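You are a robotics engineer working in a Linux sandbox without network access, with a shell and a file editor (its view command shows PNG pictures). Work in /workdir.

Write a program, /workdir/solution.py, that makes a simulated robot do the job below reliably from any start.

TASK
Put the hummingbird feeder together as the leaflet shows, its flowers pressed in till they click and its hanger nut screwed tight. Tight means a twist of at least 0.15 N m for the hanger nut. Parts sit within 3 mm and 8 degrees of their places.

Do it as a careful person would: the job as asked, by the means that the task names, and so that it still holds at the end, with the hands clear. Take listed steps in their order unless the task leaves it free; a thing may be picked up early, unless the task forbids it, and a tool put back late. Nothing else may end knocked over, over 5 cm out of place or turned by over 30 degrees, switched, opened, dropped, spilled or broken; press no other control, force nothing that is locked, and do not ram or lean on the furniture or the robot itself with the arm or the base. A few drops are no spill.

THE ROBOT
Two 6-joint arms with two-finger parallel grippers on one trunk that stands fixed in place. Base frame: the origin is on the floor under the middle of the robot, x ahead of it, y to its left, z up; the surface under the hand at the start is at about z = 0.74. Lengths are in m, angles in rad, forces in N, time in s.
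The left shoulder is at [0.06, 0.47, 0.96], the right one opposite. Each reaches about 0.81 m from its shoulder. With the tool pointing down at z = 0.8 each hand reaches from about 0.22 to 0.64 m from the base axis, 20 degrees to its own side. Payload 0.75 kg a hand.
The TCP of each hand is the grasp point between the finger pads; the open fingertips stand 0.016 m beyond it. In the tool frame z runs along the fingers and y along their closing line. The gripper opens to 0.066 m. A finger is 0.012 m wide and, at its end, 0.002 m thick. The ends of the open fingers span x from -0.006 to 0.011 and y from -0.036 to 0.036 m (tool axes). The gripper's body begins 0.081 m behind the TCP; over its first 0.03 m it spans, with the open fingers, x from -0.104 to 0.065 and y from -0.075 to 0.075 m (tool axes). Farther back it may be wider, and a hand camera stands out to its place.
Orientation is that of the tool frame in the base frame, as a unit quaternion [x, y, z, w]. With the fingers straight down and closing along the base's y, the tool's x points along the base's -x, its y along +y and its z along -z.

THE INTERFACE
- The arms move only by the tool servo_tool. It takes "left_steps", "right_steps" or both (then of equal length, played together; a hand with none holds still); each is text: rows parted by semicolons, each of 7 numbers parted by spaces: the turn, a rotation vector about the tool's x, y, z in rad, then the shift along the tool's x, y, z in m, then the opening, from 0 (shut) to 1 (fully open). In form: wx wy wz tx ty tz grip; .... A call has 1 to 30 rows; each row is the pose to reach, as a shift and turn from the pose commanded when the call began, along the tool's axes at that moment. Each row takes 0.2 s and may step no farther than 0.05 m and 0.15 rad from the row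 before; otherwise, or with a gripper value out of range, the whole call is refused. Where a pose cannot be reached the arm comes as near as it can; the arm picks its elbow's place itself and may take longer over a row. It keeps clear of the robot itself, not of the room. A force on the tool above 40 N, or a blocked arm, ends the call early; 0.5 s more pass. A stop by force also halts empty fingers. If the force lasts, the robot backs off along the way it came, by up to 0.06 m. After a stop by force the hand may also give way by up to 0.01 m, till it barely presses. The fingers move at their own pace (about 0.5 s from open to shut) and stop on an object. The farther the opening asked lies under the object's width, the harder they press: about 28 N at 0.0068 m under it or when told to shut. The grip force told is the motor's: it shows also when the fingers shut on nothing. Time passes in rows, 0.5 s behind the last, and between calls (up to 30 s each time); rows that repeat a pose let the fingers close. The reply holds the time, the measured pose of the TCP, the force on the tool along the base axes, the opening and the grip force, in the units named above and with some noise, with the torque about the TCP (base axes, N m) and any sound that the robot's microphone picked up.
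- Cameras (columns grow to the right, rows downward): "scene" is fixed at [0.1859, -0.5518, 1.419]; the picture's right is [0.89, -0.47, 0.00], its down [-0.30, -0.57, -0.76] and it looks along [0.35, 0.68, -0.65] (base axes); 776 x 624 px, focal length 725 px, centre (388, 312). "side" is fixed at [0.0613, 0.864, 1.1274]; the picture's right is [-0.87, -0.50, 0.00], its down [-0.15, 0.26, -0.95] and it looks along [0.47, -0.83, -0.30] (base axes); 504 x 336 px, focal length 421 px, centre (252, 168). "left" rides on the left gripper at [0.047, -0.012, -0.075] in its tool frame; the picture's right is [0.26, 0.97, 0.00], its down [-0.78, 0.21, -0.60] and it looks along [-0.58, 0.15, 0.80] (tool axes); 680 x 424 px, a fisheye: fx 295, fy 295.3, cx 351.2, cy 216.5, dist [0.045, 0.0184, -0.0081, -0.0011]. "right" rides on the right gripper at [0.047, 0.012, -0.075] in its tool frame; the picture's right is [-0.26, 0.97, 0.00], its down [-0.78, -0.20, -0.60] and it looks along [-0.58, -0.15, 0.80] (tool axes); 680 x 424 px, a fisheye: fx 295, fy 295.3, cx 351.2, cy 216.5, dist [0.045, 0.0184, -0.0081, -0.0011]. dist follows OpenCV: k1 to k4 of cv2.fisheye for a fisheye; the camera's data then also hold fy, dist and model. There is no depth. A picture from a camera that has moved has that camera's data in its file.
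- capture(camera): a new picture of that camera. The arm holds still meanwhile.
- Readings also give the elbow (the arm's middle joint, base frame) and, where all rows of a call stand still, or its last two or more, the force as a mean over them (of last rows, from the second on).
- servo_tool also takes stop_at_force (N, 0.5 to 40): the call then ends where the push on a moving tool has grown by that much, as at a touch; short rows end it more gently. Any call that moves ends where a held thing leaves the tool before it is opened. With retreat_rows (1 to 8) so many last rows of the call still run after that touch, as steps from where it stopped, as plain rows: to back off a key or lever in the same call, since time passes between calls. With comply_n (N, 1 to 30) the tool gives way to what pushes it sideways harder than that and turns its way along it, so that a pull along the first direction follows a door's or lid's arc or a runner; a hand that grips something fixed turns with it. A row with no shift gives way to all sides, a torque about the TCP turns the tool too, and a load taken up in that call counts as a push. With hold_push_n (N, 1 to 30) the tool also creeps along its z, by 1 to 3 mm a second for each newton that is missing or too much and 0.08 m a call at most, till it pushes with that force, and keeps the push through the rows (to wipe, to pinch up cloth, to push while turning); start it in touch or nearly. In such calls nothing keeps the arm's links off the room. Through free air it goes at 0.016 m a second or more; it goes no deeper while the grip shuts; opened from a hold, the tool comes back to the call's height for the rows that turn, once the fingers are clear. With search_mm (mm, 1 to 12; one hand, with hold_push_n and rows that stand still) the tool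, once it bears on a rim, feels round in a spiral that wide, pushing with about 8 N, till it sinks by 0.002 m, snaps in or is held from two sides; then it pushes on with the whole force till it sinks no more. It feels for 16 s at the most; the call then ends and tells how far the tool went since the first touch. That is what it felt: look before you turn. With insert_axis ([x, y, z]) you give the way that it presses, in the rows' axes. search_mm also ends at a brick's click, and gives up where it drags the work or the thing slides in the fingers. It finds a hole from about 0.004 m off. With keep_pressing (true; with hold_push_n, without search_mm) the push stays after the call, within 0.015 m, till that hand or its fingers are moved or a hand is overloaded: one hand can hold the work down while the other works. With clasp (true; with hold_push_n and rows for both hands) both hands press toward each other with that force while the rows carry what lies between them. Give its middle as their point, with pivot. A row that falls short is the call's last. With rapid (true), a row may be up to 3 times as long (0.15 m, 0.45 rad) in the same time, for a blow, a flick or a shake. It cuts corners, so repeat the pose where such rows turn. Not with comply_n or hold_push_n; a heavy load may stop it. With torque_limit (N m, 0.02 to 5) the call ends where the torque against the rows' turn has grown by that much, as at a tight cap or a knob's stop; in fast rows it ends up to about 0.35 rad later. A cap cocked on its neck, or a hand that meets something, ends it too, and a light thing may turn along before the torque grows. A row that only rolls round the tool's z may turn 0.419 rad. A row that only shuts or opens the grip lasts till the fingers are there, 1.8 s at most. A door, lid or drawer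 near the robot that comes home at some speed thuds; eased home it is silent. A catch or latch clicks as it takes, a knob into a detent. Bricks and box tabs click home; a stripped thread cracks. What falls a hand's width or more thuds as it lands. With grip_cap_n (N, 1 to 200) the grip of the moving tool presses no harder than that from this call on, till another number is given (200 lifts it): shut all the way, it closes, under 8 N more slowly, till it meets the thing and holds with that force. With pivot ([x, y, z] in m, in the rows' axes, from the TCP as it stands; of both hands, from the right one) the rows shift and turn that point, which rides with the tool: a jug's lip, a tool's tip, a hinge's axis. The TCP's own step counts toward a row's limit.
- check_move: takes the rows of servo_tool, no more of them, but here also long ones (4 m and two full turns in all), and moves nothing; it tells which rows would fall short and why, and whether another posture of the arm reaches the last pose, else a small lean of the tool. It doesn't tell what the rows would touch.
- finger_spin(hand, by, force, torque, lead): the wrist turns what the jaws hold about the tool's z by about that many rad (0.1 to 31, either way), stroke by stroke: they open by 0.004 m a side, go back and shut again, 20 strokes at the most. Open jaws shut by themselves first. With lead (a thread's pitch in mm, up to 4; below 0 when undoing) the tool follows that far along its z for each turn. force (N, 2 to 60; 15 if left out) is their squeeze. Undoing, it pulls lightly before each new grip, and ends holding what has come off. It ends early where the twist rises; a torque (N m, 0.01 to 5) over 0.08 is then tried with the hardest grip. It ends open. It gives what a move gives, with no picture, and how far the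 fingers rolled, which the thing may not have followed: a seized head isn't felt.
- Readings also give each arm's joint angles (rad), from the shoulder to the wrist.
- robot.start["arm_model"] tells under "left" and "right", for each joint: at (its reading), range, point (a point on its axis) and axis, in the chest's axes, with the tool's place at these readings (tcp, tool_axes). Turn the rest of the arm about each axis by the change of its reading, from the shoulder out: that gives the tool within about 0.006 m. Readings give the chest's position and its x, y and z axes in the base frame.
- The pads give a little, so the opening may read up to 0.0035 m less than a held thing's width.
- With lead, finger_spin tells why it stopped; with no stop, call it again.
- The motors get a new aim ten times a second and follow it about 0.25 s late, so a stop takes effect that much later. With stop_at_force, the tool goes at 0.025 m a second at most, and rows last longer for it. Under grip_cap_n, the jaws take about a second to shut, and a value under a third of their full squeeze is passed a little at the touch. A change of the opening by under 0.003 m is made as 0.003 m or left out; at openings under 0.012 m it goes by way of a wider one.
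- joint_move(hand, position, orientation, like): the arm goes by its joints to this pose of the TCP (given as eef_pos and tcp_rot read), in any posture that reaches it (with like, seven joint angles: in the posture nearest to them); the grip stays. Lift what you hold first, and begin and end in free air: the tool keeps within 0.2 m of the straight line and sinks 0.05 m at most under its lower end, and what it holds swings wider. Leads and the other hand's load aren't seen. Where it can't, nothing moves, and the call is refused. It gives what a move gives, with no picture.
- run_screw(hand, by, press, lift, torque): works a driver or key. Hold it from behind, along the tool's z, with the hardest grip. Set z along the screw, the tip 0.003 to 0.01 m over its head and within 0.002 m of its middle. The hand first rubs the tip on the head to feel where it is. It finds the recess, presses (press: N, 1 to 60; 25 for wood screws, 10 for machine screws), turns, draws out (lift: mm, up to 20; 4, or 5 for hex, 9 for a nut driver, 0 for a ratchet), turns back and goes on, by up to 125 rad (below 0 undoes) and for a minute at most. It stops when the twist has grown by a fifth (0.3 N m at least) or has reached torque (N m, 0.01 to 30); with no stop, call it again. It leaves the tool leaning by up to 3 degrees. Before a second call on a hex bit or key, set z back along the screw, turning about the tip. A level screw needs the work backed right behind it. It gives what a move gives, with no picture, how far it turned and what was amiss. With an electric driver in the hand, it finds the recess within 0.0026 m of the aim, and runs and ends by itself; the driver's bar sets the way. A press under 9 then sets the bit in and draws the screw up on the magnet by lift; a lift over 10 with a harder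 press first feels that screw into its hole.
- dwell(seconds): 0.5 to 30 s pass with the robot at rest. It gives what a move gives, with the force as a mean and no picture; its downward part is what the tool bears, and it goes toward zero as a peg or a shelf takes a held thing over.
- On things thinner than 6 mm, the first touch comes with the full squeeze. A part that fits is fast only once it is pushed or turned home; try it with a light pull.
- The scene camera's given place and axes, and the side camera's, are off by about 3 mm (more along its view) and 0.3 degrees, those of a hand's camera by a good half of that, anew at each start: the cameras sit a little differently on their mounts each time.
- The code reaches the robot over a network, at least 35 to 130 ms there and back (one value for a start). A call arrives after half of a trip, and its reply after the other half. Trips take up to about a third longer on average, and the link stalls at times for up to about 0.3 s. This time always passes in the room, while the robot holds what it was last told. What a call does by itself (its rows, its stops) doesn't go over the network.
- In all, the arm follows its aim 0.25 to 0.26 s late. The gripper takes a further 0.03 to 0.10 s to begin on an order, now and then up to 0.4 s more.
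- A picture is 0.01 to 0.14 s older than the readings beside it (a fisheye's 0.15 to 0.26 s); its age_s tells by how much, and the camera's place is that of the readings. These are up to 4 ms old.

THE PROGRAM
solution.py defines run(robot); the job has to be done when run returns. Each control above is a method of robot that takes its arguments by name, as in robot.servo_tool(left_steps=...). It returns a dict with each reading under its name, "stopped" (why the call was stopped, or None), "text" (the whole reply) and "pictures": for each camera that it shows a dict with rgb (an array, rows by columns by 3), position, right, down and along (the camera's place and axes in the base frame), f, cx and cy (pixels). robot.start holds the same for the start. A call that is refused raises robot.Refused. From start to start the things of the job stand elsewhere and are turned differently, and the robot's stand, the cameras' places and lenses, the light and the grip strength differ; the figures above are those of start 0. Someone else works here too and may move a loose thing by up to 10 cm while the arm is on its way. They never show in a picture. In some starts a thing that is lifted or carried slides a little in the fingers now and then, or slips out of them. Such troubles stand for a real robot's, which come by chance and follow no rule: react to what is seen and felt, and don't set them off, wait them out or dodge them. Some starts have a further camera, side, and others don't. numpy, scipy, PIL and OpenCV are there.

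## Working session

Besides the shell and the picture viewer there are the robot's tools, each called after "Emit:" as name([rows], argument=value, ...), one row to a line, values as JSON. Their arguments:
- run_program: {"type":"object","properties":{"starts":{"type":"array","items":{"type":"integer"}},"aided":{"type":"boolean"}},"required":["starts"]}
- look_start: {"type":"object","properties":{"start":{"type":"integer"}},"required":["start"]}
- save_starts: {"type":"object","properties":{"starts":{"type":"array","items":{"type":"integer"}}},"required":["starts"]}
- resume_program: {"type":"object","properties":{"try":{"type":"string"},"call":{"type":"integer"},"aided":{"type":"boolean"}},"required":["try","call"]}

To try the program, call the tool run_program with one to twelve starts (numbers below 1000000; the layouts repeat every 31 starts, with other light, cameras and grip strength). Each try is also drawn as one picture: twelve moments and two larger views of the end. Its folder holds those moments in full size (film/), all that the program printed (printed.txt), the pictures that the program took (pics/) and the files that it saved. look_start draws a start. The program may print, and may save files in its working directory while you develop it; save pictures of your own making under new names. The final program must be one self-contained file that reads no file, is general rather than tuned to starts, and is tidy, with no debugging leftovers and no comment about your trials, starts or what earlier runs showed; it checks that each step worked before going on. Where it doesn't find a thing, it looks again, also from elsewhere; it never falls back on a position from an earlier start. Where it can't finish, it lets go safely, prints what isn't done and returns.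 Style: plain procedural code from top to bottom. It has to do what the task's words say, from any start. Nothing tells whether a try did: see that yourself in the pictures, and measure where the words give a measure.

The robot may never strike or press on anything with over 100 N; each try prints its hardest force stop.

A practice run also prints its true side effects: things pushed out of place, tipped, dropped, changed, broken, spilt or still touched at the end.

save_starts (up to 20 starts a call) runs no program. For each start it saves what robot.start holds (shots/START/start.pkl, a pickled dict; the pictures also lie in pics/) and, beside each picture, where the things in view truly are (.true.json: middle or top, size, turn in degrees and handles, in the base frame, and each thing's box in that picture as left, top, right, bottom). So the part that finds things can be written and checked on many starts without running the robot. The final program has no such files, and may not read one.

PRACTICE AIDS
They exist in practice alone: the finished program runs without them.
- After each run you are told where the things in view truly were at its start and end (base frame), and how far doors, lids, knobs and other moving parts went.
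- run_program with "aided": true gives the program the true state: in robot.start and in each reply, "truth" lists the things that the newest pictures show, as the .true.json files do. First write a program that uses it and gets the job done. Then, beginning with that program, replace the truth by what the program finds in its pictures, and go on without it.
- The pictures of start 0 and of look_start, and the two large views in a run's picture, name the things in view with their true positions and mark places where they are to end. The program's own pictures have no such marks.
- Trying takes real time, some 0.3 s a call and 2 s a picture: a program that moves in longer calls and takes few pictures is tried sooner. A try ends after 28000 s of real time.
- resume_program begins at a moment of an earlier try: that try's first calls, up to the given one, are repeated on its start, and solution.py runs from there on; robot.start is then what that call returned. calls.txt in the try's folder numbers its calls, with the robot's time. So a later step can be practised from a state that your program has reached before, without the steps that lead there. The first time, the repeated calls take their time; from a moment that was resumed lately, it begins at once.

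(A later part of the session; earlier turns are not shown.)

```bash
cd /workdir && cat src/a_vision.py
```

```text
"""Assemble the hummingbird feeder: cover, five flowers, ant moat cup, hanger nut.

The arms' readings are some degrees off, so every part is measured in pictures by
fitting its outline, and each hand is steered by what a hand camera sees.
Lengths are in m and angles in rad. A pose is (rotation matrix, position); a part's
origin lies on its axis, at its foot.
"""
import time

import cv2
import numpy as np
from scipy.ndimage import gaussian_filter1d
from scipy.spatial.transform import Rotation

UP = np.array([0.0, 0.0, 1.0])
DEG = np.pi / 180
FIFTH = 2 * np.pi / 5
TABLE = 0.74
TABLE_X = (0.17, 0.80)
TABLE_Y = (-0.50, 0.62)

ROD_TOP = 0.098
PORT_RADIUS = 0.0548
PORT_TOP = 0.0142
SLOT_PITCH = 0.047
SLOT_FLOOR = 0.009
FLOWER_TOP = 0.024
NUT_RADIUS = 0.0129
NUT_BODY = 0.016
RADIUS = {"dish": 0.079, "cover": 0.103, "holder": 0.122, "cup": 0.025, "nut": 0.016, "flower": 0.013}
DEAD_BAND = np.array([0.003, 0.011, 0.005])
PINCH = np.array([0.003, 0.0, 0.009])
YAW_PERIOD = {"cover": FIFTH, "flower": FIFTH, "nut": np.pi}
CLEAR = 0.92
TWIST = 0.27
COVER_SEAT = 0.027
SEAT = {"flower": 0.006, "cup": 0.030, "nut": 0.064}
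TOUCH = {"flower": PORT_TOP, "cup": ROD_TOP - COVER_SEAT, "nut": ROD_TOP - COVER_SEAT}
GRASP_HEIGHT = {"dish": 0.075, "cover": 0.024, "flower": 0.022, "cup": 0.017, "nut": 0.011, "ring": 0.030}
GRASP_TILT = {"dish": 0.0, "cover": 0.0, "flower": 0.15, "cup": 0.15, "nut": 0.1}
OPENING = {"dish": 0.066, "cover": 0.066, "flower": 0.042, "cup": 0.066, "nut": 0.06, "ring": 0.042}
WIDTH = {"dish": 0.005, "cover": 0.030, "flower": 0.023, "cup": 0.047, "nut": 0.026}


class Unfinished(Exception):
    """A step of the job could not be done."""


# ---------------------------------------------------------------- geometry

def unit(v):
    return v / np.linalg.norm(v, axis=-1, keepdims=True)


def turn(vector):
    return Rotation.from_rotvec(vector).as_matrix()


def turn_vector(matrix):
    return Rotation.from_matrix(matrix).as_rotvec()


def heading(angle):
    angle = np.asarray(angle, float)
    return np.stack([np.cos(angle), np.sin(angle), 0 * angle], -1)


def bearing(v):
    return np.arctan2(v[1], v[0])


def wrap(angle, period=2 * np.pi):
    return (angle + period / 2) % period - period / 2


def level_pose(position, yaw=0.0):
    return turn(UP * yaw), np.array(position, float)


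def compose(a, b):
    return a[0] @ b[0], a[0] @ b[1] + a[1]


def invert(a):
    return a[0].T, -a[0].T @ a[1]


def place(pose, points):
    return np.asarray(points) @ pose[0].T + pose[1]


def flat_distance(a, b):
    return np.linalg.norm((np.asarray(a) - b)[..., :2], axis=-1)


def lean(a, b=UP):
    return np.arccos(np.clip(a @ b, -1, 1))


def crossing(eyes, points):
    """Where the lines of sight from the eyes through the points meet."""
    across = [np.eye(3) - np.outer(sight, sight) for sight in unit(np.array(points) - eyes)]
    return np.linalg.solve(sum(across), sum(a @ eye for a, eye in zip(across, eyes)))


# ---------------------------------------------------------------- pictures

def camera_pose(picture):
    axes = np.stack([picture["right"], picture["down"], picture["along"]], 1)
    return Rotation.from_matrix(axes).as_matrix(), np.array(picture["position"], float)


def make_view(picture):
    """Colour channels relative to the grey of the table, with the camera's data."""
    rgb = picture["rgb"].astype(np.float32)
    top = rgb.max(2)
    grey = (top - rgb.min(2) < 0.3 * top) & (top > 70)
    rgb /= np.median(rgb[grey], axis=0) if grey.sum() > 1000 else 150.0
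    r, g, b = cv2.split(rgb)
    smooth = cv2.GaussianBlur(rgb, (0, 0), 1.2)
    dark = cv2.morphologyEx(np.uint8(smooth.max(2) < 0.4), cv2.MORPH_OPEN, np.ones((7, 7), np.uint8))
    count, labels, stats, _ = cv2.connectedComponentsWithStats(dark)
    robot_parts = np.isin(labels, [i for i in range(1, count) if stats[i, cv2.CC_STAT_AREA] > 2500])
    axes, eye = camera_pose(picture)
    return {
        "axes": axes,
        "eye": eye,
        "focal": np.array([picture["f"], picture.get("fy", picture["f"])]),
        "centre": np.array([picture["cx"], picture["cy"]]),
        "dist": picture.get("dist"),
        "hidden": cv2.dilate(np.float32(robot_parts), np.ones((7, 7), np.uint8)),
        "light": (r + g + b) / 3,
        "r": r,
        "red": r - g,
        "warm": r - b,
        "yellow": g - b,
        "petal": g - 0.35 * r - 0.65 * b,
        "rgb": rgb,
    }


def pixels(view, points):
    q = (points - view["eye"]) @ view["axes"]
    if view["dist"] is None:
        return q[..., :2] / np.maximum(q[..., 2:], 1e-3) * view["focal"] + view["centre"]
    radius = np.hypot(q[..., 0], q[..., 1]) + 1e-12
    angle = np.minimum(np.arctan2(radius, q[..., 2]), 1.5)
    bent = angle * np.polyval([*view["dist"][::-1], 1.0], angle ** 2)
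    return q[..., :2] * (bent / radius)[..., None] * view["focal"] + view["centre"]


def sample(image, uv, outside=0.0):
    flat = np.clip(uv, -10, 5000).astype(np.float32).reshape(-1, 2)
    padded = np.resize(flat, (-(-len(flat) // 1024), 1024, 2))
    values = cv2.remap(image, padded, None, cv2.INTER_LINEAR, borderValue=float(outside))
    return values.ravel()[:len(flat)].reshape(uv.shape[:-1])


def colour_mask(view, colour):
    """1 where a pixel has the colour, 0 where not."""
    if "is_" + colour not in view:
        r, g, b = cv2.split(cv2.GaussianBlur(view["rgb"], (0, 0), 0.8))
        if colour == "red":
            mask = (r - g > 0.1 * r + 0.03) & (g - b < 0.3 * (r - g))
        elif colour == "yellow":
            mask = (g - b > 0.5 * g + 0.03) & (g > 0.68 * r)
        else:
            mask = (r - b > 0.22 * r + 0.03) & (g - b > 0.6 * (r - g)) & (r > 0.95 * g)
        view["is_" + colour] = np.float32(mask)
    return view["is_" + colour]


# ---------------------------------------------------------------- outlines of the parts

def circle(radius, z, count, centre=(0.0, 0.0)):
    out = heading((np.arange(count) + 0.5) * 2 * np.pi / count)
    return out * radius + [centre[0], centre[1], z], np.cross(UP, out), out


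def segment(a, b, count):
    a, b = np.array(a, float), np.array(b, float)
    return a + (b - a) * (np.arange(count)[:, None] + 0.5) / count, np.tile(unit(b - a), (count, 1))


def crease(points, tangents, outward, eye, keep=None):
    """Points of a sharp edge with the direction across it, as seen from the eye."""
    across = unit(np.cross(tangents, points - eye))
    across *= np.where((across * outward).sum(1) < 0, -1, 1)[:, None]
    return (points, across) if keep is None else (points[keep], across[keep])


def rim(radius, z, count, eye, side=0, centre=(0.0, 0.0)):
    """A round edge: all of it (side 0), the half that faces the eye (1) or the far half (-1)."""
    points, tangents, out = circle(radius, z, count, centre)
    return crease(points, tangents, out, eye, side * (unit(eye - points) * out).sum(1) >= 0.03 * abs(side))


def tube(points, tangents, radius, eye):
    """Both flanks of a round bar."""
    sight = points - eye
    sight -= tangents * (sight * tangents).sum(1, keepdims=True)
    sine = np.minimum(radius / np.linalg.norm(sight, axis=1, keepdims=True), 0.99)
    side = unit(np.cross(tangents, sight)) * np.sqrt(1 - sine ** 2)
    across = np.vstack([side - unit(sight) * sine, -side - unit(sight) * sine])
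    return np.vstack([points, points]) + radius * across, across


def petal_radius(angle):
    return 0.01192 + 0.00159 * np.cos(5 * angle)


def unhidden(edges, eye, is_solid):
    """Those points of the edges past which the eye sees the background and not the part itself."""
    points, across = (np.vstack(part) for part in zip(*edges))
    past = (points + across * 0.0007)[:, None] + unit(points - eye)[:, None] * np.linspace(-0.045, 0.045, 91)[:, None]
    clear = ~is_solid(*np.moveaxis(past, -1, 0)).any(1)
    return points[clear], across[clear]


def in_flower(x, y, z):
    flare = np.clip((z - 0.018) / 0.0043, 0, 1)
    width = 0.00865 + (petal_radius(np.arctan2(y, x)) - 0.00865) * flare
    return (z > 0) & (z < FLOWER_TOP) & (np.hypot(x, y) < np.where(z < 0.0094, 0.0035, width))


def in_nut(x, y, z):
    body = (z > NUT_BODY - 0.001) & (np.hypot(x, y) < np.interp(z, [NUT_BODY, 0.02, 0.023, 0.024], [NUT_RADIUS, 0.004, 0.004, 0]))
    return body | (np.hypot(np.hypot(x, z - 0.037) - 0.014, y) < 0.0018)


def flower_outline(eye, with_stem):
    angle = np.arange(50) * FIFTH / 10
    points = heading(angle) * petal_radius(angle)[:, None] + UP * FLOWER_TOP
    tangents = unit(np.roll(points, -1, 0) - np.roll(points, 1, 0))
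    out = np.cross(tangents, UP)
    points[((eye - points) * out).sum(1) > 0, 2] -= 0.0017
    edges = [crease(points, tangents, out, eye), rim(0.00865, 0.0094, 28, eye),
             tube(*segment(UP * 0.0105, UP * 0.017, 4), 0.00865, eye)]
    if with_stem:
        edges += [rim(0.003, 0.0, 14, eye), tube(*segment(UP * 0.001, UP * 0.008, 5), 0.004, eye)]
    return unhidden(edges, eye, in_flower)


def nut_outline(eye):
    """From above the brass flank mirrors the table, so that only the shoulder shows an edge."""
    angle = np.linspace(-0.9, np.pi + 0.9, 26)
    out = np.stack([np.cos(angle), 0 * angle, np.sin(angle)], 1)
    edges = [tube(out * 0.014 + UP * 0.037, np.cross([0, 1.0, 0], out), 0.0017, eye)]
    if lean(unit(eye)) < 0.6:
        edges += [rim(NUT_RADIUS, NUT_BODY, 60, eye)]
    else:
        edges += [rim(NUT_RADIUS, NUT_BODY, 40, eye, -1), rim(NUT_RADIUS, 0.0, 40, eye, 1),
                  tube(*segment(UP * 0.002, UP * 0.012, 5), NUT_RADIUS, eye)]
    return unhidden(edges, eye, in_nut)


def outline(kind, eye):
    """The edges of a part in its own frame: (points, across), channel, and 1 if the channel falls across them."""
    if kind == "cover":
        edges = [(tube(*circle(0.1003, 0.0075, 60)[:2], 0.0022, eye), "red", 1),
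                 (rim(0.0839, 0.0086, 60, eye, -1), "red", 1)]
        for k in range(5):
            out = heading((k + 0.5) * FIFTH)
            edges += [(rim(0.00436, 0.0119, 12, eye, 0, heading(k * FIFTH) * PORT_RADIUS), "red", -1),
                      (tube(*segment(out * 0.087 + UP * 0.0074, out * 0.096 + UP * 0.0074, 4), 0.0019, eye), "red", 1)]
        return edges
    if kind == "dish":
        tip = crease(*circle(0.0018, ROD_TOP, 12), eye)
        far = (tip[0] * eye)[:, :2].sum(1) < -0.7 * 0.0018 * np.linalg.norm(eye[:2])
        return [(rim(0.0785, 0.0341, 90, eye), "light", 1), (rim(0.0522, -0.0005, 40, eye), "light", -1),
                (tube(*segment(UP * 0.04, UP * 0.094, 18), 0.0026, eye), "warm", 1),
                ((tip[0][far], tip[1][far]), "warm", 1)]
    if kind == "cup":
        return [(rim(0.0245, 0.026, 40, eye, -1), "red", 1), (rim(0.0219, 0.026, 40, eye), "r", -1),
                (rim(0.0233, 0.0033, 40, eye, 1), "red", 1),
                (tube(*segment(UP * 0.006, UP * 0.014, 3), 0.0237, eye), "red", 1),
                (tube(*segment(UP * 0.015, UP * 0.024, 3), 0.0242, eye), "red", 1),
                (rim(0.00784, 0.028, 16, eye), "r", 1), (rim(0.00322, 0.028, 10, eye), "r", -1)]
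    if kind == "nut":
        return [(nut_outline(eye), "yellow", 1)]
    if kind == "holder":
        edges = []
        for out, half, count in ((heading(0), 0.025, 10), (heading(np.pi / 2), 0.119, 36)):
            for o in (out, -out):
                middle, along = o * (0.144 - half), np.cross(UP, o) * half
                z = 0.0 if (eye - middle) @ o > 0 else 0.018
                edges.append((crease(*segment(middle - along + UP * z, middle + along + UP * z, count), o, eye), "warm", 1))
                if z == 0.0 and (eye - middle) @ o > 0.03:
                    top = segment(middle - along + UP * 0.018, middle + along + UP * 0.018, count)
                    edges.append((crease(*top, o, eye), "r", 1))
        return edges
    if kind == "flower":
        return [(flower_outline(eye, False), "petal", 1), (rim(0.00135, 0.0169, 8, eye), "light", -1)]
    if kind == "free flower":
        return [(flower_outline(eye, True), "petal", 1), (rim(0.00135, 0.0169, 8, eye), "light", -1)]
    edges = []
    for side in (1, -1):
        a, b, c, d = (np.array([x, side * (0.033 + y), z]) for x, y, z in (
            (-0.02046, 0.0052, -0.04), (-0.0016, 0.0001, 0.0132), (0.00905, 0.00285, 0.0138), (0.0144, 0.01325, -0.012)))
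        edges += [(crease(*segment(a, b, 24), [0, -side, 0], eye), "light", -1),
                  (crease(*segment(c, d, 16), [0, side, 1], eye), "light", -1)]
    return edges


# ---------------------------------------------------------------- fitting outlines to pictures

def measure_edges(view, kind, pose, window):
    """For the outline's points in view: where they are, and how many pixels off the picture has the edge."""
    edges = outline(kind, place(invert(pose), view["eye"]))
    points = place(pose, np.vstack([e[0][0] for e in edges]))
    across = np.vstack([e[0][1] for e in edges]) @ pose[0].T
    scale = np.linalg.norm(points - view["eye"], axis=1) / view["focal"][0]
    uv = pixels(view, points)
    step = pixels(view, points + across * scale[:, None]) - uv
    steps = np.arange(-window - 2, window + 2.01, 0.5)
    lines = uv[:, None] + steps[:, None] * step[:, None]
    bundle = lines + np.array([-1, 0, 1])[:, None, None, None] * (step[:, ::-1] * [1, -1])[:, None]
    profile = np.zeros(lines.shape[:2])
    first = 0
    for (part, _), channel, sign in edges:
        if len(part):
            rows = slice(first, first + len(part))
            profile[rows] = -sign * sample(view[channel], bundle[:, rows]).mean(0)
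            first += len(part)
    slope = 2 * gaussian_filter1d(profile, 1.2, axis=1, order=1, mode="nearest")
    hidden = sample(view["hidden"], lines + 2 * np.sign(lines - view["centre"]), 1.0) > 0.1
    slope[hidden] = 0
    i = np.arange(len(points))
    k = np.argmax((slope * np.exp(-0.35 * (steps / window) ** 2))[:, 3:-3], 1) + 3
    for _ in range(2):
        k = k + (slope[i, k + 1] > slope[i, k]) - 1 * (slope[i, k - 1] > slope[i, k])
    a, b, c = slope[i, k - 1], slope[i, k], slope[i, k + 1]
    offset = steps[k] + 0.5 * np.clip(0.5 * (a - c) / np.minimum(a - 2 * b + c, -1e-9), -1, 1)
    shown = ~hidden[:, len(steps) // 2]
    found = shown & (b > 0.02) & (a > 0) & (c > 0)
    return points, across / scale[:, None], offset, found, shown


def fit(view, kind, guess, slack, windows=(10, 6, 4, 3, 2, 2), pivot=None):
    """Fit a part's outline, starting at the guess.

    slack tells how far off the guess may be: tilt, yaw, sideways, height. The tilt is about the pivot.
    Gives the pose, the change that led to it, the share of the outline that agrees and the share in view.
    """
    pivot = guess[1] if pivot is None else pivot
    prior = np.diag(1 / np.array(slack, float)[[0, 0, 1, 2, 2, 3]] ** 2)
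    change, pose = np.zeros(6), guess
    for window in windows:
        points, across, offset, found, shown = measure_edges(view, kind, pose, window)
        rows = np.column_stack([np.cross(points - pivot, across)[:, :2],
                                np.cross(points - pose[1], across) @ pose[0][:, 2], across])[found]
        step = np.zeros(6)
        for spread in max(0.5, window / 4) * np.array([4, 3, 2, 1.5, 1, 1, 1]):
            weighted = rows.T / (1 + ((offset[found] - rows @ step) / spread) ** 2) / max(0.7, window / 4) ** 2
            step = np.linalg.solve(weighted @ rows + prior, weighted @ offset[found] - prior @ change)
        change += step
        tilt = turn([change[0], change[1], 0])
        pose = tilt @ guess[0] @ turn(UP * change[2]), pivot + tilt @ (guess[1] + change[3:] - pivot)
    agree = (abs(offset[found] - rows @ step) < max(1.0, window / 3)).sum()
    return {"pose": pose, "guess": guess, "change": change, "shown": shown.mean(), "votes": agree - 0.3 * shown.sum(),
            "score": agree / (shown.sum() + 0.25 * (~shown).sum() + 5)}


def fit_any_yaw(view, kind, guess, slack, windows=(16, 10, 6, 4, 3, 2, 2), pivot=None):
    period = YAW_PERIOD.get(kind)
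    yaws = [0.0] if period is None else np.arange(6) * period / 6
    starts = [(guess[0] @ turn(UP * yaw), guess[1]) for yaw in yaws]
    fits = [fit(view, kind, start, slack, windows, pivot) for start in starts]
    return max(fits, key=lambda result: result["votes"])


def search_pattern(kind):
    """The part's colour, points that should show it, points around that shouldn't, and the grid step."""
    if kind == "cover":
        inner = np.vstack([circle(r, 0.012, n)[0] for r, n in ((0.03, 6), (0.075, 14))])
        return "red", inner, circle(0.118, 0.005, 16)[0], 0.008
    if kind == "cup":
        inner = np.vstack([circle(0.019, z, 8)[0] for z in (0.008, 0.026)])
        return "red", inner, circle(0.04, 0.014, 14)[0], 0.004
    if kind == "nut":
        inner = np.vstack([circle(0.009, z, 6)[0] for z in (0.004, 0.013)])
        return "brass", inner, np.vstack([circle(r, 0.006, 10)[0] for r in (0.024, 0.034)]), 0.003
    if kind == "flower":
        return "yellow", circle(0.006, 0.009, 8)[0], circle(0.024, 0.009, 10)[0], 0.003
    if kind == "dish":
        around = np.vstack([circle(r, z, 6)[0] for r, z in ((0.016, 0.05), (0.016, 0.08), (0.035, 0.02))])
        return "brass", segment(UP * 0.037, UP * 0.095, 10)[0], around, 0.002
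    x = np.linspace(-0.108, 0.108, 7)
    inner = [[u, v, 0.018] for u in x for v in (-0.016, 0.016)]
    around = [[u, v, 0.009] for u in x for v in (-0.048, 0.048)] + [[u, v, 0.009] for u in (-0.14, 0.14) for v in (-0.015, 0, 0.015)]
    return "brass", np.array(inner), np.array(around), 0.008


def candidates(view, kind, z, near, within, avoid):
    """Level poses at height z at which the picture has a patch of the part's colour and size."""
    colour, inner, around, step = search_pattern(kind)
    mask = colour_mask(view, colour)
    grid = np.stack(np.meshgrid(np.arange(*TABLE_X, step), np.arange(*TABLE_Y, step), [z]), -1).reshape(-1, 3)
    grid = grid[flat_distance(grid, near) < within]
    for centre, radius in avoid:
        grid = grid[flat_distance(grid, centre) > radius]
    close = cv2.dilate(mask, np.ones((25, 25) if kind in ("cover", "holder") else (5, 5), np.uint8))
    grid = grid[sample(close, pixels(view, grid + UP * inner[:, 2].mean())) > 0]
    if not len(grid):
        return []
    likely = np.where(view["hidden"] > 0, np.float32(0.3), mask)
    yaws = np.arange(0, 180, 10) * DEG if kind == "holder" else [0.0]
    scores = np.array([sample(likely, pixels(view, grid[:, None] + inner @ turn(UP * yaw).T), 0.3).mean(1)
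                       - sample(likely, pixels(view, grid[:, None] + around @ turn(UP * yaw).T), 0.3).mean(1)
                       for yaw in yaws])
    best, poses = scores.max(0), []
    while len(poses) < 5 and best.max() > 0.3:
        i = np.argmax(best)
        poses.append(level_pose(grid[i], yaws[np.argmax(scores[:, i])]))
        best[flat_distance(grid, grid[i]) < min(RADIUS[kind], 0.04)] = -1
    return sorted(poses, key=lambda pose: flat_distance(pose[1], near)) if kind == "flower" else poses


def search_windows(view, kind, position):
    size = RADIUS[kind] * view["focal"][0] / np.linalg.norm(position - view["eye"])
    return np.maximum(2, np.round(min(0.3 * size, 20) * np.array([1, 0.7, 0.45, 0.3, 0.2, 0.1, 0.1])))


def is_sane(result, doubt):
    return (np.hypot(*result["change"][:2]) < 2.5 * doubt[0] + 0.02 and abs(result["change"][5]) < 3 * doubt[1] + 0.008
            and result["shown"] > 0.3)


def find(view, kind, z, doubt, near=np.zeros(3), within=2.0, avoid=()):
    """The best fit of a part that stands level at height z, or None. doubt: the camera's tilt and height error."""
    best = None
    for guess in candidates(view, kind, z, near, within, avoid):
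        slack = (doubt[0], 0.3, 0.03, doubt[1])
        result = fit_any_yaw(view, kind, guess, slack, search_windows(view, kind, guess[1]), view.get("pivot"))
        if is_sane(result, doubt) and (best is None or result["score"] > best["score"]):
            best = result
        if best is not None and best["score"] > 0.75:
            break
    return best if best is not None and best["score"] > 0.45 else None
```

```bash
cd /workdir && grep -n "== state" runs/029_start1/dev.txt; wc -l runs/029_start*/dev.txt; awk '/== state fit_on_rodnut/{f=1} f' runs/029_start1/dev.txt | cut -c1-220 | head -120
```

```text
2:== state survey at call 8
13:== state fit_cover at call 77
61:== state fit_flowers at call 248
69:== state fit_on_rodcup at call 281
77:== state fit_on_rodnut at call 310
  152 runs/029_start1/dev.txt
  157 runs/029_start2/dev.txt
  153 runs/029_start4/dev.txt
  166 runs/029_start5/dev.txt
  628 total
== state fit_on_rodnut at call 310
#319  nut [295.3  68.8 829.8] yaw 9/11.0 sc 0.81 true [293.  68. 831.] tilt0 rel 143 dish -132
#329   roll 2.78 j7 -1.53 z874.2 Fz 11.5 Tz 0.17 w2.9 g33
#335  nut [295.1  69.1 830.1] yaw 32/33.0 sc 0.69 true [292.  68. 831.] tilt0 rel -14 dish -133
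#344   roll 3.17 j7 -1.53 z873.8 Fz 9.7 Tz 0.13 w3.2 g33
#350  nut [295.5  68.  829.6] yaw 31/33.0 sc 0.68 true [293.  67. 830.] tilt0 rel 166 dish -133
#359   roll 3.16 j7 -1.54 z872.7 Fz 10.3 Tz 0.12 w3.2 g34
#365  nut [295.6  67.8 829.2] yaw 31/33.0 sc 0.66 true [293.  67. 830.] tilt0 rel -14 dish -133
#372   roll 3.15 j7 -1.54 z874.8 Fz 10.1 Tz 0.07 w2.6 g33
#378  nut [294.3  70.2 828.4] yaw 31/33.0 sc 0.66 true [292.  69. 830.] tilt0 rel 166 dish -133
#386   roll 3.15 j7 -1.53 z873.9 Fz 8.4 Tz 0.14 w2.9 g33
#392  nut [293.4  72.  828.4] yaw 34/36.0 sc 0.68 true [291.  71. 829.] tilt0 rel -11 dish -133
#400   roll 3.21 j7 -1.53 z874.7 Fz 8.2 Tz 0.17 w0.0 g32
#406  nut [294.6  74.2 827.8] yaw 31/33.0 sc 0.70 true [292.  73. 828.] tilt0 rel 166 dish -133
#415   roll 3.16 j7 -1.53 z872.2 Fz 8.2 Tz 0.15 w2.9 g32
#421  nut [293.   76.5 827.4] yaw 32/34.0 sc 0.76 true [291.  76. 828.] tilt0 rel -13 dish -133
#429   roll 3.18 j7 -1.54 z874.5 Fz 12.9 Tz 0.16 w0.0 g33
#435  nut [292.5  77.3 826.6] yaw 30/32.0 sc 0.74 true [290.  76. 827.] tilt0 rel 164 dish -132
#444   roll 3.14 j7 -1.53 z871.7 Fz 9.5 Tz 0.15 w2.9 g33
#450  nut [292.1  78.3 826.5] yaw 32/35.0 sc 0.76 true [290.  78. 827.] tilt0 rel -13 dish -132
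#459   roll 3.18 j7 -1.53 z870.7 Fz 10.0 Tz 0.07 w2.9 g33
#465  nut [293.6  76.3 825.6] yaw 30/33.0 sc 0.72 true [291.  75. 827.] tilt0 rel 165 dish -132
#473   roll 3.15 j7 -1.55 z870.9 Fz 9.8 Tz 0.12 w2.6 g33
#479  nut [292.6  78.2 825.4] yaw 30/33.0 sc 0.77 true [290.  77. 826.] tilt0 rel -15 dish -132
#484   roll 3.14 j7 -1.53 z869.1 Fz 8.5 Tz 0.11 w2.9 g33
#490  nut [291.5  79.6 825.1] yaw 31/33.0 sc 0.77 true [289.  79. 826.] tilt0 rel 166 dish -133
   [500 servo_tool] stopped in row 5 (left hand): the torque grew by the amount asked; the commanded pose is now the measured one
#500   roll 3.16 j7 0.77 z870.0 Fz 1.5 Tz -0.05 w2.9 g33
#507  nut [292.6  76.8 824.7] yaw 167/166.0 sc 0.67 true [290.  76. 825.] tilt0 rel 129 dish -143
#512   roll 2.39 j7 -1.54 z868.3 Fz 9.1 Tz 0.20 w3.2 g33
#518  nut [295.   77.6 824.7] yaw 30/33.0 sc 0.73 true [293.  77. 825.] tilt0 rel 130 dish 83
   [526 servo_tool] stopped in row 14 (left hand): the torque grew by the amount asked; the commanded pose is now the measured one
#526   roll 3.14 j7 -1.53 z868.1 Fz 2.3 Tz 0.02 w3.2 g33
#532  nut [297.7  76.5 824.5] yaw 36/34.0 sc 0.68 true [296.  76. 825.] tilt0 rel 128 dish -94
   [539 servo_tool] stopped in row 14 (left hand): the torque grew by the amount asked; the commanded pose is now the measured one
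#539   roll 3.25 j7 -1.52 z871.7 Fz 0.9 Tz -0.13 w0.0 g30
#545  nut [298.1  78.7 824.7] yaw 31/34.0 sc 0.84 true [296.  78. 825.] tilt0 rel 125 dish 89
   [553 servo_tool] stopped in row 14 (left hand): the torque grew by the amount asked; the commanded pose is now the measured one
#553   roll 3.16 j7 -1.54 z868.4 Fz 0.6 Tz 0.01 w3.2 g33
#559  nut [300.7  77.9 824.7] yaw 35/33.0 sc 0.74 true [298.  77. 825.] tilt0 rel 124 dish -91
   [566 servo_tool] stopped in row 13 (left hand): the torque grew by the amount asked; the commanded pose is now the measured one
#566   roll 3.23 j7 -1.23 z871.9 Fz 0.5 Tz -0.11 w0.0 g33
#572  nut [301.2  79.3 824.7] yaw 50/52.0 sc 0.82 true [299.  78. 825.] tilt0 rel 124 dish 108
   [582 servo_tool] stopped in row 3 (left hand): the torque grew by the amount asked; the commanded pose is now the measured one
#582   roll 3.49 j7 1.42 z869.6 Fz 1.7 Tz -0.09 w2.9 g33
#589  nut [301.4  79.5 824.5] yaw 20/23.0 sc 0.81 true [299.  79. 825.] tilt0 rel 124 dish 79
   [593 servo_tool] stopped in row 3 (left hand): the torque grew by the amount asked; the commanded pose is now the measured one
#593   roll 2.97 j7 0.95 z871.2 Fz 1.3 Tz -0.08 w2.6 g33
#600  nut [301.7  77.8 824.4] yaw 0/179.0 sc 0.56 true [300.  77. 825.] tilt0 rel 123 dish 56
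   [605 servo_tool] stopped in row 12 (left hand): the torque grew by the amount asked; the commanded pose is now the measured one
#605   roll 2.62 j7 -1.55 z868.1 Fz 1.6 Tz 0.00 w3.2 g33
#611  nut [303.1  75.2 824.7] yaw 35/33.0 sc 0.65 true [301.  74. 825.] tilt0 rel 123 dish -90
   [618 servo_tool] stopped in row 3 (left hand): the torque grew by the amount asked; the commanded pose is now the measured one
#618   roll 3.24 j7 1.11 z872.6 Fz -0.4 Tz -0.09 w0.3 g33
#625  nut [303.1  75.8 824.3] yaw 5/6.0 sc 0.78 true [301.  75. 825.] tilt0 rel 123 dish -117
#630   roll 2.70 j7 -1.55 z868.3 Fz 7.6 Tz 0.23 w3.2 g33
#636  nut [301.1  72.1 824.8] yaw 31/33.0 sc 0.77 true [299.  71. 825.] tilt0 rel 122 dish 91
#645   roll 3.16 j7 -1.55 z870.7 Fz 7.6 Tz 0.25 w3.2 g33
#651  nut [299.   72.3 824.9] yaw 39/37.0 sc 0.64 true [297.  71. 825.] tilt0 rel 122 dish -85
   [655 servo_tool] stopped in row 12 (left hand): the torque grew by the amount asked; the commanded pose is now the measured one
#655   roll 3.30 j7 -0.92 z869.8 Fz -1.1 Tz -0.04 w2.9 g33
#661  nut [301.2  71.1 824.6] yaw 66/69.0 sc 0.74 true [299.  70. 825.] tilt0 rel 121 dish 128
   [666 servo_tool] stopped in row 4 (left hand): the torque grew by the amount asked; the commanded pose is now the measured one
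#666   roll 0.63 j7 -1.54 z868.3 Fz 1.4 Tz -0.02 w3.2 g33
#672  nut [303.7  69.4 825.4] yaw 31/34.0 sc 0.78 true [301.  68. 825.] tilt0 rel 121 dish 93
#680   roll 3.15 j7 -1.55 z872.0 Fz 8.1 Tz 0.27 w0.0 g33
#686  nut [305.1  71.3 824.8] yaw 26/33.0 sc 0.69 true [303.  70. 825.] tilt0 rel 120 dish -87
#694   roll 3.08 j7 -1.54 z871.9 Fz 8.2 Tz 0.30 w0.0 g33
#700  nut [307.8  74.  824.6] yaw 31/34.0 sc 0.78 true [305.  73. 825.] tilt0 rel 119 dish 95
   [709 servo_tool] stopped in row 3 (left hand): the torque grew by the amount asked; the commanded pose is now the measured one
#709   roll 3.16 j7 1.11 z870.5 Fz 1.0 Tz -0.10 w2.9 g33
#716  nut [306.2  74.8 824.6] yaw 6/8.0 sc 0.72 true [304.  74. 825.] tilt0 rel 119 dish 69
   [720 servo_tool] stopped in row 12 (left hand): the torque grew by the amount asked; the commanded pose is now the measured one
#720   roll 2.72 j7 -1.55 z871.7 Fz 1.3 Tz -0.01 w0.0 g32
Not done: the nut is not tight
END rel 118 dish -84
```

```bash
cd /workdir && for s in 2 5; do echo "=== $s"; awk '/== state fit_on_rodnut/{f=1} !f' runs/029_start$s/dev.txt | cut -c1-200; done
```

```text
=== 2
#8 locate holder right [ 372.9 -179.8  737.1] sc 0.92 true [ 373. -170.  740.] tilt0 lift 0.0 tilt [0. 0.]
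== state survey at call 8
#11 locate dish left [487.8 159.3 740. ] sc 0.69 true [488. 160. 740.] tilt0 lift 0.2 tilt [-0.1  0.8]
#19  reach dish tilt 0 [ 3.3 -1.   9.1] sc 0.63
#22  refit dish w4.8 True d[ 1.   0.1 -0.2] rot[-0.1  0.1  0. ] sc 0.48 / cover 
#37 locate dish left [303.5  57.2 740. ] sc 0.69 true [304.  59. 740.] tilt0 lift 0.5 tilt [-0.3  0.8]
#43 locate cover left [451.1 358.3 740. ] sc 0.90 true [450. 359. 740.] tilt0 lift 1.9 tilt [-0.1  0.5]
#51  reach cover tilt 0 [ 3.  -0.5  9.4] sc 0.78
#54  refit cover w29.6 True d[-0.3  0.2 -0. ] rot[ 0.  -0.2  0.2] sc 0.76 / cover 0.76
#60  refit cover w29.6 True d[-0.3  0.1 -0.1] rot[-0.  -0.2  0.2] sc 0.72 / cover 0.72
#60  hover est [  1.6   3.7 109.3] tilt 1.7 true [  0.7   3.1 105. ] tilt 2 ERR cover [0.9 0.6 4.3]
#70  lowered cover True end [-5.7 -0.5  0.6]
== state fit_cover at call 74
#78 locate cover right [302.7  61.7 767. ] sc 0.91 true [299.  66. 767.] tilt0 lift 5.9 tilt [ 0.6 -1.9]
#81 locate flower left [328.3 -91.8 745.9] sc 0.87 true [327. -88. 749.] tilt0 lift 1.3 tilt [-0.3  0.7]
#89  reach flower tilt 20 [ 4.5 -0.4  8.9] sc 0.68
#92  refit flower w23.3 True d[-0.5  0.2  0.1] rot[0.4 0.  0.9] sc 0.56 / cover 
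#95  refit flower w23.3 True d[-0.2  0.3  0.1] rot[-0.1  0.1 -0.5] sc 0.69 / cover 0.76
#97  refit flower w23.3 True d[-0.2  0.3 -0. ] rot[-0.1  0.  -0.2] sc 0.72 / cover 0.61
#97  hover est [-0.6 -0.  32. ] tilt 0.5 true [-0.8 -0.3 31. ] tilt 1 ERR flower [0.2 0.3 1. ]
#105  lowered flower True end [-0.4 -0.4  0.4]
   [106 servo_tool] heard: snap
#114 locate flower right [ 355.  -130.6  748.7] sc 0.09 0.81 true [ 350. -127.  749.] tilt0 lift 5.9 tilt [ 0.6 -1.9]
#122  reach flower tilt 17 [3.3 0.5 9.5] sc 0.63
#125  refit flower w22.9 True d[ 0.3 -0.4 -0.3] rot[-0.2  0.1 -0.7] sc 0.73 / cover 
#128  refit flower w22.9 True d[ 0.4 -0.3 -0.3] rot[0.2 0.1 0.8] sc 0.64 / cover 0.80
#130  refit flower w22.9 True d[ 0.5 -0.3 -0.4] rot[0.2 0.  0.7] sc 0.64 / cover 0.61
#130  hover est [ 1.1  1.8 32.8] tilt 0.7 true [ 0.3  1.2 32. ] tilt 1 ERR flower [0.8 0.6 0.8]
#136  lowered flower False end [ 5.5 -0.5  8.5]
   [137 servo_tool] the right tool went since the first touch: [-0.0002, 0.0063, -0.0075] | stopped in row 5 (right hand): it sank and bears again, or is held from two sides; the commanded pose is now
   [139 servo_tool] right hand out of reach, approached as far as the arm can: row 7 (row 7: the arm would meet the robot's body; short by 0.0 m and 0.0 rad)
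#147 locate cover left [294.8  64.6 767. ] sc 0.82 true [295.  67. 767.] tilt0 lift 3.0 tilt [-0.3  1. ]
   seated? flower 2 True 0.74
   [155 servo_tool] heard: snap
#158 push_flower True
#162 locate flower right [ 376.5 -171.5  748.7] sc 0.16 0.15 0.87 true [ 373. -168.  749.] tilt0 lift 5.3 tilt [ 1.  -2.1]
#173  reach flower tilt 10 [3.5 0.3 7.4] sc 0.81
#176  refit flower w21.5 True d[-1.  -0.2  0.1] rot[ 0.2 -0.   1.7] sc 0.74 / cover 
#179  refit flower w21.5 True d[-0.9 -0.2  0. ] rot[ 0.1 -0.   1.2] sc 0.76 / cover 0.66
#181  refit flower w21.5 True d[ 0.9  1.8 -3.1] rot[-4.7  1.2  1. ] sc 0.73 / cover 0.61
#181  hover est [-1.6  2.6 33.9] tilt 5.3 true [-1.   1.5 31. ] tilt 4 ERR flower [-0.6  1.1  2.9]
#187  lowered flower True end [1.  0.5 1.2]
   [188 servo_tool] heard: snap
#195 locate flower right [ 397.8 -213.5  748.6] sc 0.13 0.89 true [ 394. -210.  749.] tilt0 lift 3.8 tilt [ 0.6 -1.8]
#203  reach flower tilt 5 [2.3 0.1 8.7] sc 0.77
#206  refit flower w22.9 True d[-0.1 -0.4 -0. ] rot[-0.   0.1  0. ] sc 0.78 / cover 
#209  refit flower w22.9 True d[-0.1 -0.4 -0.1] rot[-0.1  0.  -0.8] sc 0.70 / cover 0.75
#211  refit flower w22.9 True d[-0.2 -0.3 -0.1] rot[-0.1 -0.  -0.5] sc 0.75 / cover 0.68
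#211  hover est [ 1.4 -0.3 34.3] tilt 0.2 true [ 0.9 -0.9 33. ] tilt 1 ERR flower [0.5 0.6 1.3]
#215  lowered flower False end [ 4.2 -0.6  7.7]
   [216 servo_tool] the right tool went since the first touch: [-0.0001, -0.0008, -0.0079] | heard: snap | stopped in row 5 (right hand): it sank and bears again, or is held from two sides; the comman
#223 locate flower right [ 418.4 -254.7  748.6] sc 0.12 0.92 true [ 416. -252.  749.] tilt0 lift 4.5 tilt [ 0.9 -1.9]
#232  reach flower tilt 5 [3.3 0.1 8.9] sc 0.74
#235  refit flower w22.6 True d[-0.  -0.7 -0.1] rot[0.2 0.  1.9] sc 0.71 / cover 
#238  refit flower w22.6 True d[-0.2 -0.6 -0.1] rot[0.1 0.  0.7] sc 0.70 / cover 0.76
#240  refit flower w22.6 True d[-0.2 -0.6 -0.2] rot[ 0.1 -0.   1.4] sc 0.68 / cover 0.65
#240  hover est [ 0.9 -1.6 33.9] tilt 0.2 true [ 0.8 -1.4 34. ] tilt 2 ERR flower [ 0.1 -0.2 -0.1]
#250  lowered flower True end [-0.1  0.7  0.2]
   [251 servo_tool] heard: snap
#259 locate cover left [294.5  67.4 767. ] sc 0.72 true [294.  68. 767.] tilt0 lift 2.8 tilt [-0.1  1.2]
   seated? flower 1 True 0.88
   seated? flower 2 True 0.88 0.91
   seated? flower 0 True 0.88 0.91 0.86
   seated? flower 3 True 0.88 0.91 0.86 0.88
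   seated? flower 4 True 0.88 0.91 0.86 0.88 0.83
== state fit_flowers at call 259
#262 locate cup right [ 629.9 -114.7  737.2] sc 0.95 true [ 626. -114.  740.] tilt0 lift 3.6 tilt [ 0.6 -2. ]
#271  reach cup tilt 30 [ 1.3 -0.5  8.1] sc 0.86
#274  refit cup w46.6 True d[ 0.4 -0.3 -0.4] rot[ 0.1 -0.2 -0. ] sc 0.81 / cover 
#277  refit cup w46.6 True d[ 0.5 -0.2 -0.4] rot[ 0.1 -0.1 -0.1] sc 0.77 / cover 0.62
#279  refit cup w46.6 True d[ 0.5 -0.3 -0.4] rot[ 0.1 -0.3 -0.1] sc 0.82 / cover 0.48
#279  hover est [ 2.7  1.  57.5] tilt 0.5 true [ 3.8  1.2 56. ] tilt 1 ERR cup [-1.1 -0.2  1.5]
#286  lowered cup True end [ 0.8 -1.8  1.9]
== state fit_on_rodcup at call 290
#293 locate nut right [ 490.2 -121.3  742.3] sc 0.75 true [ 489. -120.  740.] tilt0 lift 5.3 tilt [ 1.1 -2.4]
#302  reach nut tilt 12 [ 3.  -0.3  9.6] sc 0.67
#305  refit nut w26.3 True d[-1.1 -0.5  0.2] rot[0.  0.  0.3] sc 0.72 / cover 
#308  refit nut w26.3 True d[-1.  -0.4  0.2] rot[-0.1 -0.   0.3] sc 0.65 / cover 0.68
#310  refit nut w26.3 True d[-0.7 -0.5  0. ] rot[0.  0.  0.2] sc 0.57 / cover 0.61
#310  hover est [ 1.8  0.3 19.9] tilt 0.8 true [ 1.8  0.8 20. ] tilt 1 ERR nut [-0.1 -0.4 -0.1]
#316  lowered nut True end [-0.4  0.5  0.6]
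=== 5
#8 locate holder right [ 386.7 -127.5  737. ] sc 0.80 true [ 389. -124.  740.] tilt0 lift 0.0 tilt [0. 0.]
== state survey at call 8
#12 locate dish left [515.8 125.3 740. ] sc 0.96 true [515. 124. 740.] tilt0 lift 0.4 tilt [ 0.4 -0.2]
#21  reach dish tilt 8 [ 1.2 -1.5  7.5] sc 0.85
#24  refit dish w4.6 True d[ 0.4  0.1 -0. ] rot[ 0.  -0.1 -0. ] sc 0.52 / cover 
#38 locate dish left [303.  111.1 740. ] sc 0.87 true [302. 110. 740.] tilt0 lift 0.2 tilt [ 0.4 -0.2]
#44 locate cover left [449.4 380.8 740. ] sc 0.93 true [448. 380. 740.] tilt0 lift 2.3 tilt [ 0.4 -0.5]
#53  reach cover tilt 0 [ 2.6 -0.5  8.9] sc 0.79
#56  refit cover w28.3 True d[0.3 0.3 3.7] rot[-0.2  0.4  2.9] sc 0.77 / cover 0.77
#62  refit cover w28.1 True d[0.3 0.4 3.6] rot[-0.2  0.5  2.9] sc 0.70 / cover 0.70
#62  hover est [  1.2   5.2 104.5] tilt 1.1 true [  2.    4.7 102. ] tilt 1 ERR cover [-0.9  0.5  2.5]
#71  lowered cover True end [-3.3 -0.6  0.4]
== state fit_cover at call 75
#78 locate cover left [300.1 115.2 767. ] sc 0.91 true [299. 113. 767.] tilt0 lift 2.2 tilt [0.5 0. ]
#80 locate flower left [367.6 -33.  747.2] sc 0.87 true [365. -33. 749.] tilt0 lift 2.2 tilt [0.5 0. ]
#89  reach flower tilt 10 [2.3 0.  8.5] sc 0.72
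#92  refit flower w21.8 True d[-0.6  0.5 -0. ] rot[-0.4  0.1 -2.2] sc 0.66 / cover 
#95  refit flower w21.8 True d[-0.6  0.4 -0.1] rot[-0.2  0.1 -1. ] sc 0.61 / cover 0.67
#97  refit flower w21.8 True d[-0.5  0.5 -0.2] rot[-0.1  0.1 -0.5] sc 0.57 / cover 0.68
#97  hover est [ 0.8  0.9 28.6] tilt 0.2 true [ 0.   0.7 29. ] tilt 1 ERR flower [ 0.7  0.3 -0.4]
#104  lowered flower True end [ 4.7 -0.2 -0.8]
   [105 servo_tool] heard: snap
#115 locate flower right [ 386.8 -124.3  741.6] sc 0.91 true [ 388. -123.  749.] tilt0 lift 0.0 tilt [0. 0.]
#125  reach flower tilt 30 [ 1.8 -0.   9.8] sc 0.42 0.21 0.27
#128  refit flower w22.3 True d[ 1.9 -1.2 -3.1] rot[ 0.8  3.6 -1.7] sc 0.54 / cover 
#131  refit flower w22.0 True d[ 1.6 -0.6 -3.1] rot[-0.9  0.3 -1.7] sc 0.59 / cover 0.69
#133  refit flower w22.0 True d[ 0.  -0.7 -0.3] rot[-0.6  0.  -1.1] sc 0.57 / cover 0.61
#133  hover est [ 4.   2.8 29.7] tilt 1.0 true [ 1.6  3.5 31. ] tilt 2 ERR flower [ 2.4 -0.7 -1.3]
#141  lowered flower True end [ 3.2  0.4 -1.1]
   [142 servo_tool] right hand out of reach, approached as far as the arm can: row 7 (row 7: the arm would meet the robot's body; short by 0.0 m and 0.0 rad) | heard: snap
#149 locate flower right [376.8 -75.2 749.3] sc 0.05 0.92 true [375. -78. 749.] tilt0 lift 7.3 tilt [-0.1 -1.3]
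#158  reach flower tilt 23 [3.1 1.5 5.9] sc 0.70
#161  refit flower w20.6 True d[-1.2 -0.1  0.3] rot[-2.  -0.1 -4.6] sc 0.67 / cover 
#164  refit flower w20.6 True d[-1.   0.1  0.3] rot[-1.4 -0.1 -3.1] sc 0.66 / cover 0.64
#166  refit flower w20.6 True d[-1.   0.   0.4] rot[-1.5 -0.1 -3.3] sc 0.69 / cover 0.39
#169  refit flower w20.4 True d[-1.1  0.   0.4] rot[-1.5 -0.1 -3.3] sc 0.67 / cover 0.65
#171  refit flower w20.4 True d[-1.   0.1  0.3] rot[-1.5 -0.1 -3.3] sc 0.68 / cover 0.41
#171  hover est [ 0.3  1.8 32.2] tilt 0.5 true [-0.9  2.7 32. ] tilt 6 ERR flower [ 1.1 -0.9  0.2]
#178  lowered flower True end [ 0.3 -0.6 -0.5]
#189 locate cover left [298.5 119.8 767. ] sc 0.81 true [297. 117. 767.] tilt0 lift 2.1 tilt [0.7 0.1]
   seated? flower 0 True 0.83
   [200 servo_tool] heard: snap
#203 push_flower True
#209 locate flower right [ 400.4 -169.9  746.9] sc 0.88 true [ 399. -169.  749.] tilt0 lift 4.6 tilt [-0.6 -0.7]
#219  reach flower tilt 15 [ 1.6 -2.7  7.3] sc 0.68
#222  refit flower w21.6 True d[-0.1 -1.   0. ] rot[-0.1  0.  -0.9] sc 0.59 / cover 
#225  refit flower w21.6 True d[-0.1 -1.  -0.1] rot[-0.5 -0.  -2.1] sc 0.60 / cover 0.68
#227  refit flower w21.6 True d[-0.2 -1.  -0. ] rot[-0.4 -0.  -1.9] sc 0.69 / cover 0.70
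#227  hover est [-0.2  3.  32.9] tilt 0.5 true [-1.3  2.1 32. ] tilt 5 ERR flower [1.1 0.9 0.9]
#234  lowered flower False end [ 2.9 -1.7  7.6]
   [235 servo_tool] the right tool went since the first touch: [0.001, -0.0059, -0.001]
   [237 servo_tool] right hand out of reach, approached as far as the arm can: row 3 (row 3: the arm would meet the robot's body; short by 0.0 m and 0.0 rad)
#242  refit flower w20.9 True d[ 3.3 -4.  -3.2] rot[ 8.6  8.1 -0.7] sc 0.64 / cover 0.65
#242  hover est [ 6.2 -2.4 39.7] tilt 11.4 true [ 8.4 -1.  36. ] tilt 12 ERR flower [-2.3 -1.4  3.7]
#249  lowered flower True end [1.6 0.1 2.5]
   [252 servo_tool] right hand out of reach, approached as far as the arm can: row 3 (row 3: the arm would meet the robot's body; short by 0.0 m and 0.0 rad)
#260 locate cover left [299.6 119.  767. ] sc 0.76 true [299. 117. 767.] tilt0 lift 2.3 tilt [0.5 0.1]
   seated? flower 3 True 0.92
   [270 servo_tool] heard: snap
#273 push_flower True
#277 locate flower right [ 413.  -216.1  749.3] sc 0.05 0.88 true [ 411. -215.  749.] tilt0 lift 6.5 tilt [-0.4 -0.9]
#287  reach flower tilt 10 [ 3.  -0.6  9.1] sc 0.66
#290  refit flower w21.7 True d[ 0.1 -0.8 -0.2] rot[0.4 0.  2.4] sc 0.61 / cover 
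#293  refit flower w21.6 True d[ 0.3 -0.7 -0.2] rot[0.4 0.  2.3] sc 0.64 / cover 0.70
#295  refit flower w21.6 True d[ 0.1 -0.6 -0.2] rot[0.6 0.  3.2] sc 0.63 / cover 0.59
#295  hover est [ 0.7  2.5 33.1] tilt 0.4 true [ 0.7  2.3 33. ] tilt 3 ERR flower [0.1 0.2 0.1]
#301  lowered flower False end [ 3.3 -0.9  7. ]
   [302 servo_tool] the right tool went since the first touch: [-0.0004, -0.0066, -0.0092] | heard: snap | stopped in row 5 (right hand): it sank and bears again, or is held from two sides; the comman
#310 locate cover left [303.4 111.5 767. ] sc 0.70 true [302. 109. 767.] tilt0 lift 2.3 tilt [0.5 0.1]
   seated? flower 1 True 0.85
   seated? flower 2 True 0.85 0.92
   seated? flower 0 True 0.85 0.92 0.82
   seated? flower 3 True 0.85 0.92 0.82 0.92
   seated? flower 4 True 0.85 0.92 0.82 0.92 0.85
== state fit_flowers at call 310
#313 locate cup right [603.  -23.7 737.6] sc 0.94 true [597. -22. 740.] tilt0 lift 4.6 tilt [-0.8 -0.6]
#322  reach cup tilt 38 [3.8 0.9 6.9] sc 0.93
#325  refit cup w46.6 True d[-0.1 -0.5  0. ] rot[ 0.4 -0.1 -0.3] sc 0.88 / cover 
#328  refit cup w46.6 True d[-0.  -0.5 -0. ] rot[ 0.4 -0.1 -0.3] sc 0.89 / cover 0.60
#330  refit cup w45.6 True d[ 0.4 -0.1 -0. ] rot[ 0.4 -0.1 -0.3] sc 0.83 / cover 0.43
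#330  hover est [ 3.7 -4.7 56. ] tilt 0.6 true [ 5.2 -3.7 55. ] tilt 1 ERR cup [-1.5 -1.   1. ]
#340  lowered cup True end [-0.4 -2.2  1.7]
== state fit_on_rodcup at call 344
#348 locate nut right [ 639.5 -203.4  746.6] sc 0.90 true [ 637. -205.  740.] tilt0 lift 8.3 tilt [-0.1 -2. ]
#359  reach nut tilt 25 [ 3.7 -1.3  8.9] sc 0.69
#362  refit nut w24.2 True d[ 0.6 -1.  -0.8] rot[ 0.1  0.  -0.1] sc 0.73 / cover 
#365  refit nut w24.2 True d[ 1.7 -0.7 -0.1] rot[ 0.6 -0.1  1.3] sc 0.74 / cover 0.64
#367  refit nut w24.2 True d[ 2.3 -0.7 -0.3] rot[ 0.8 -0.3  1.4] sc 0.64 / cover 0.57
#367  hover est [ 2.1 -0.3 22.9] tilt 0.9 true [ 1.9  0.7 21. ] tilt 3 ERR nut [ 0.2 -1.   1.9]
#374  lowered nut True end [0.8 0.1 1. ]
```

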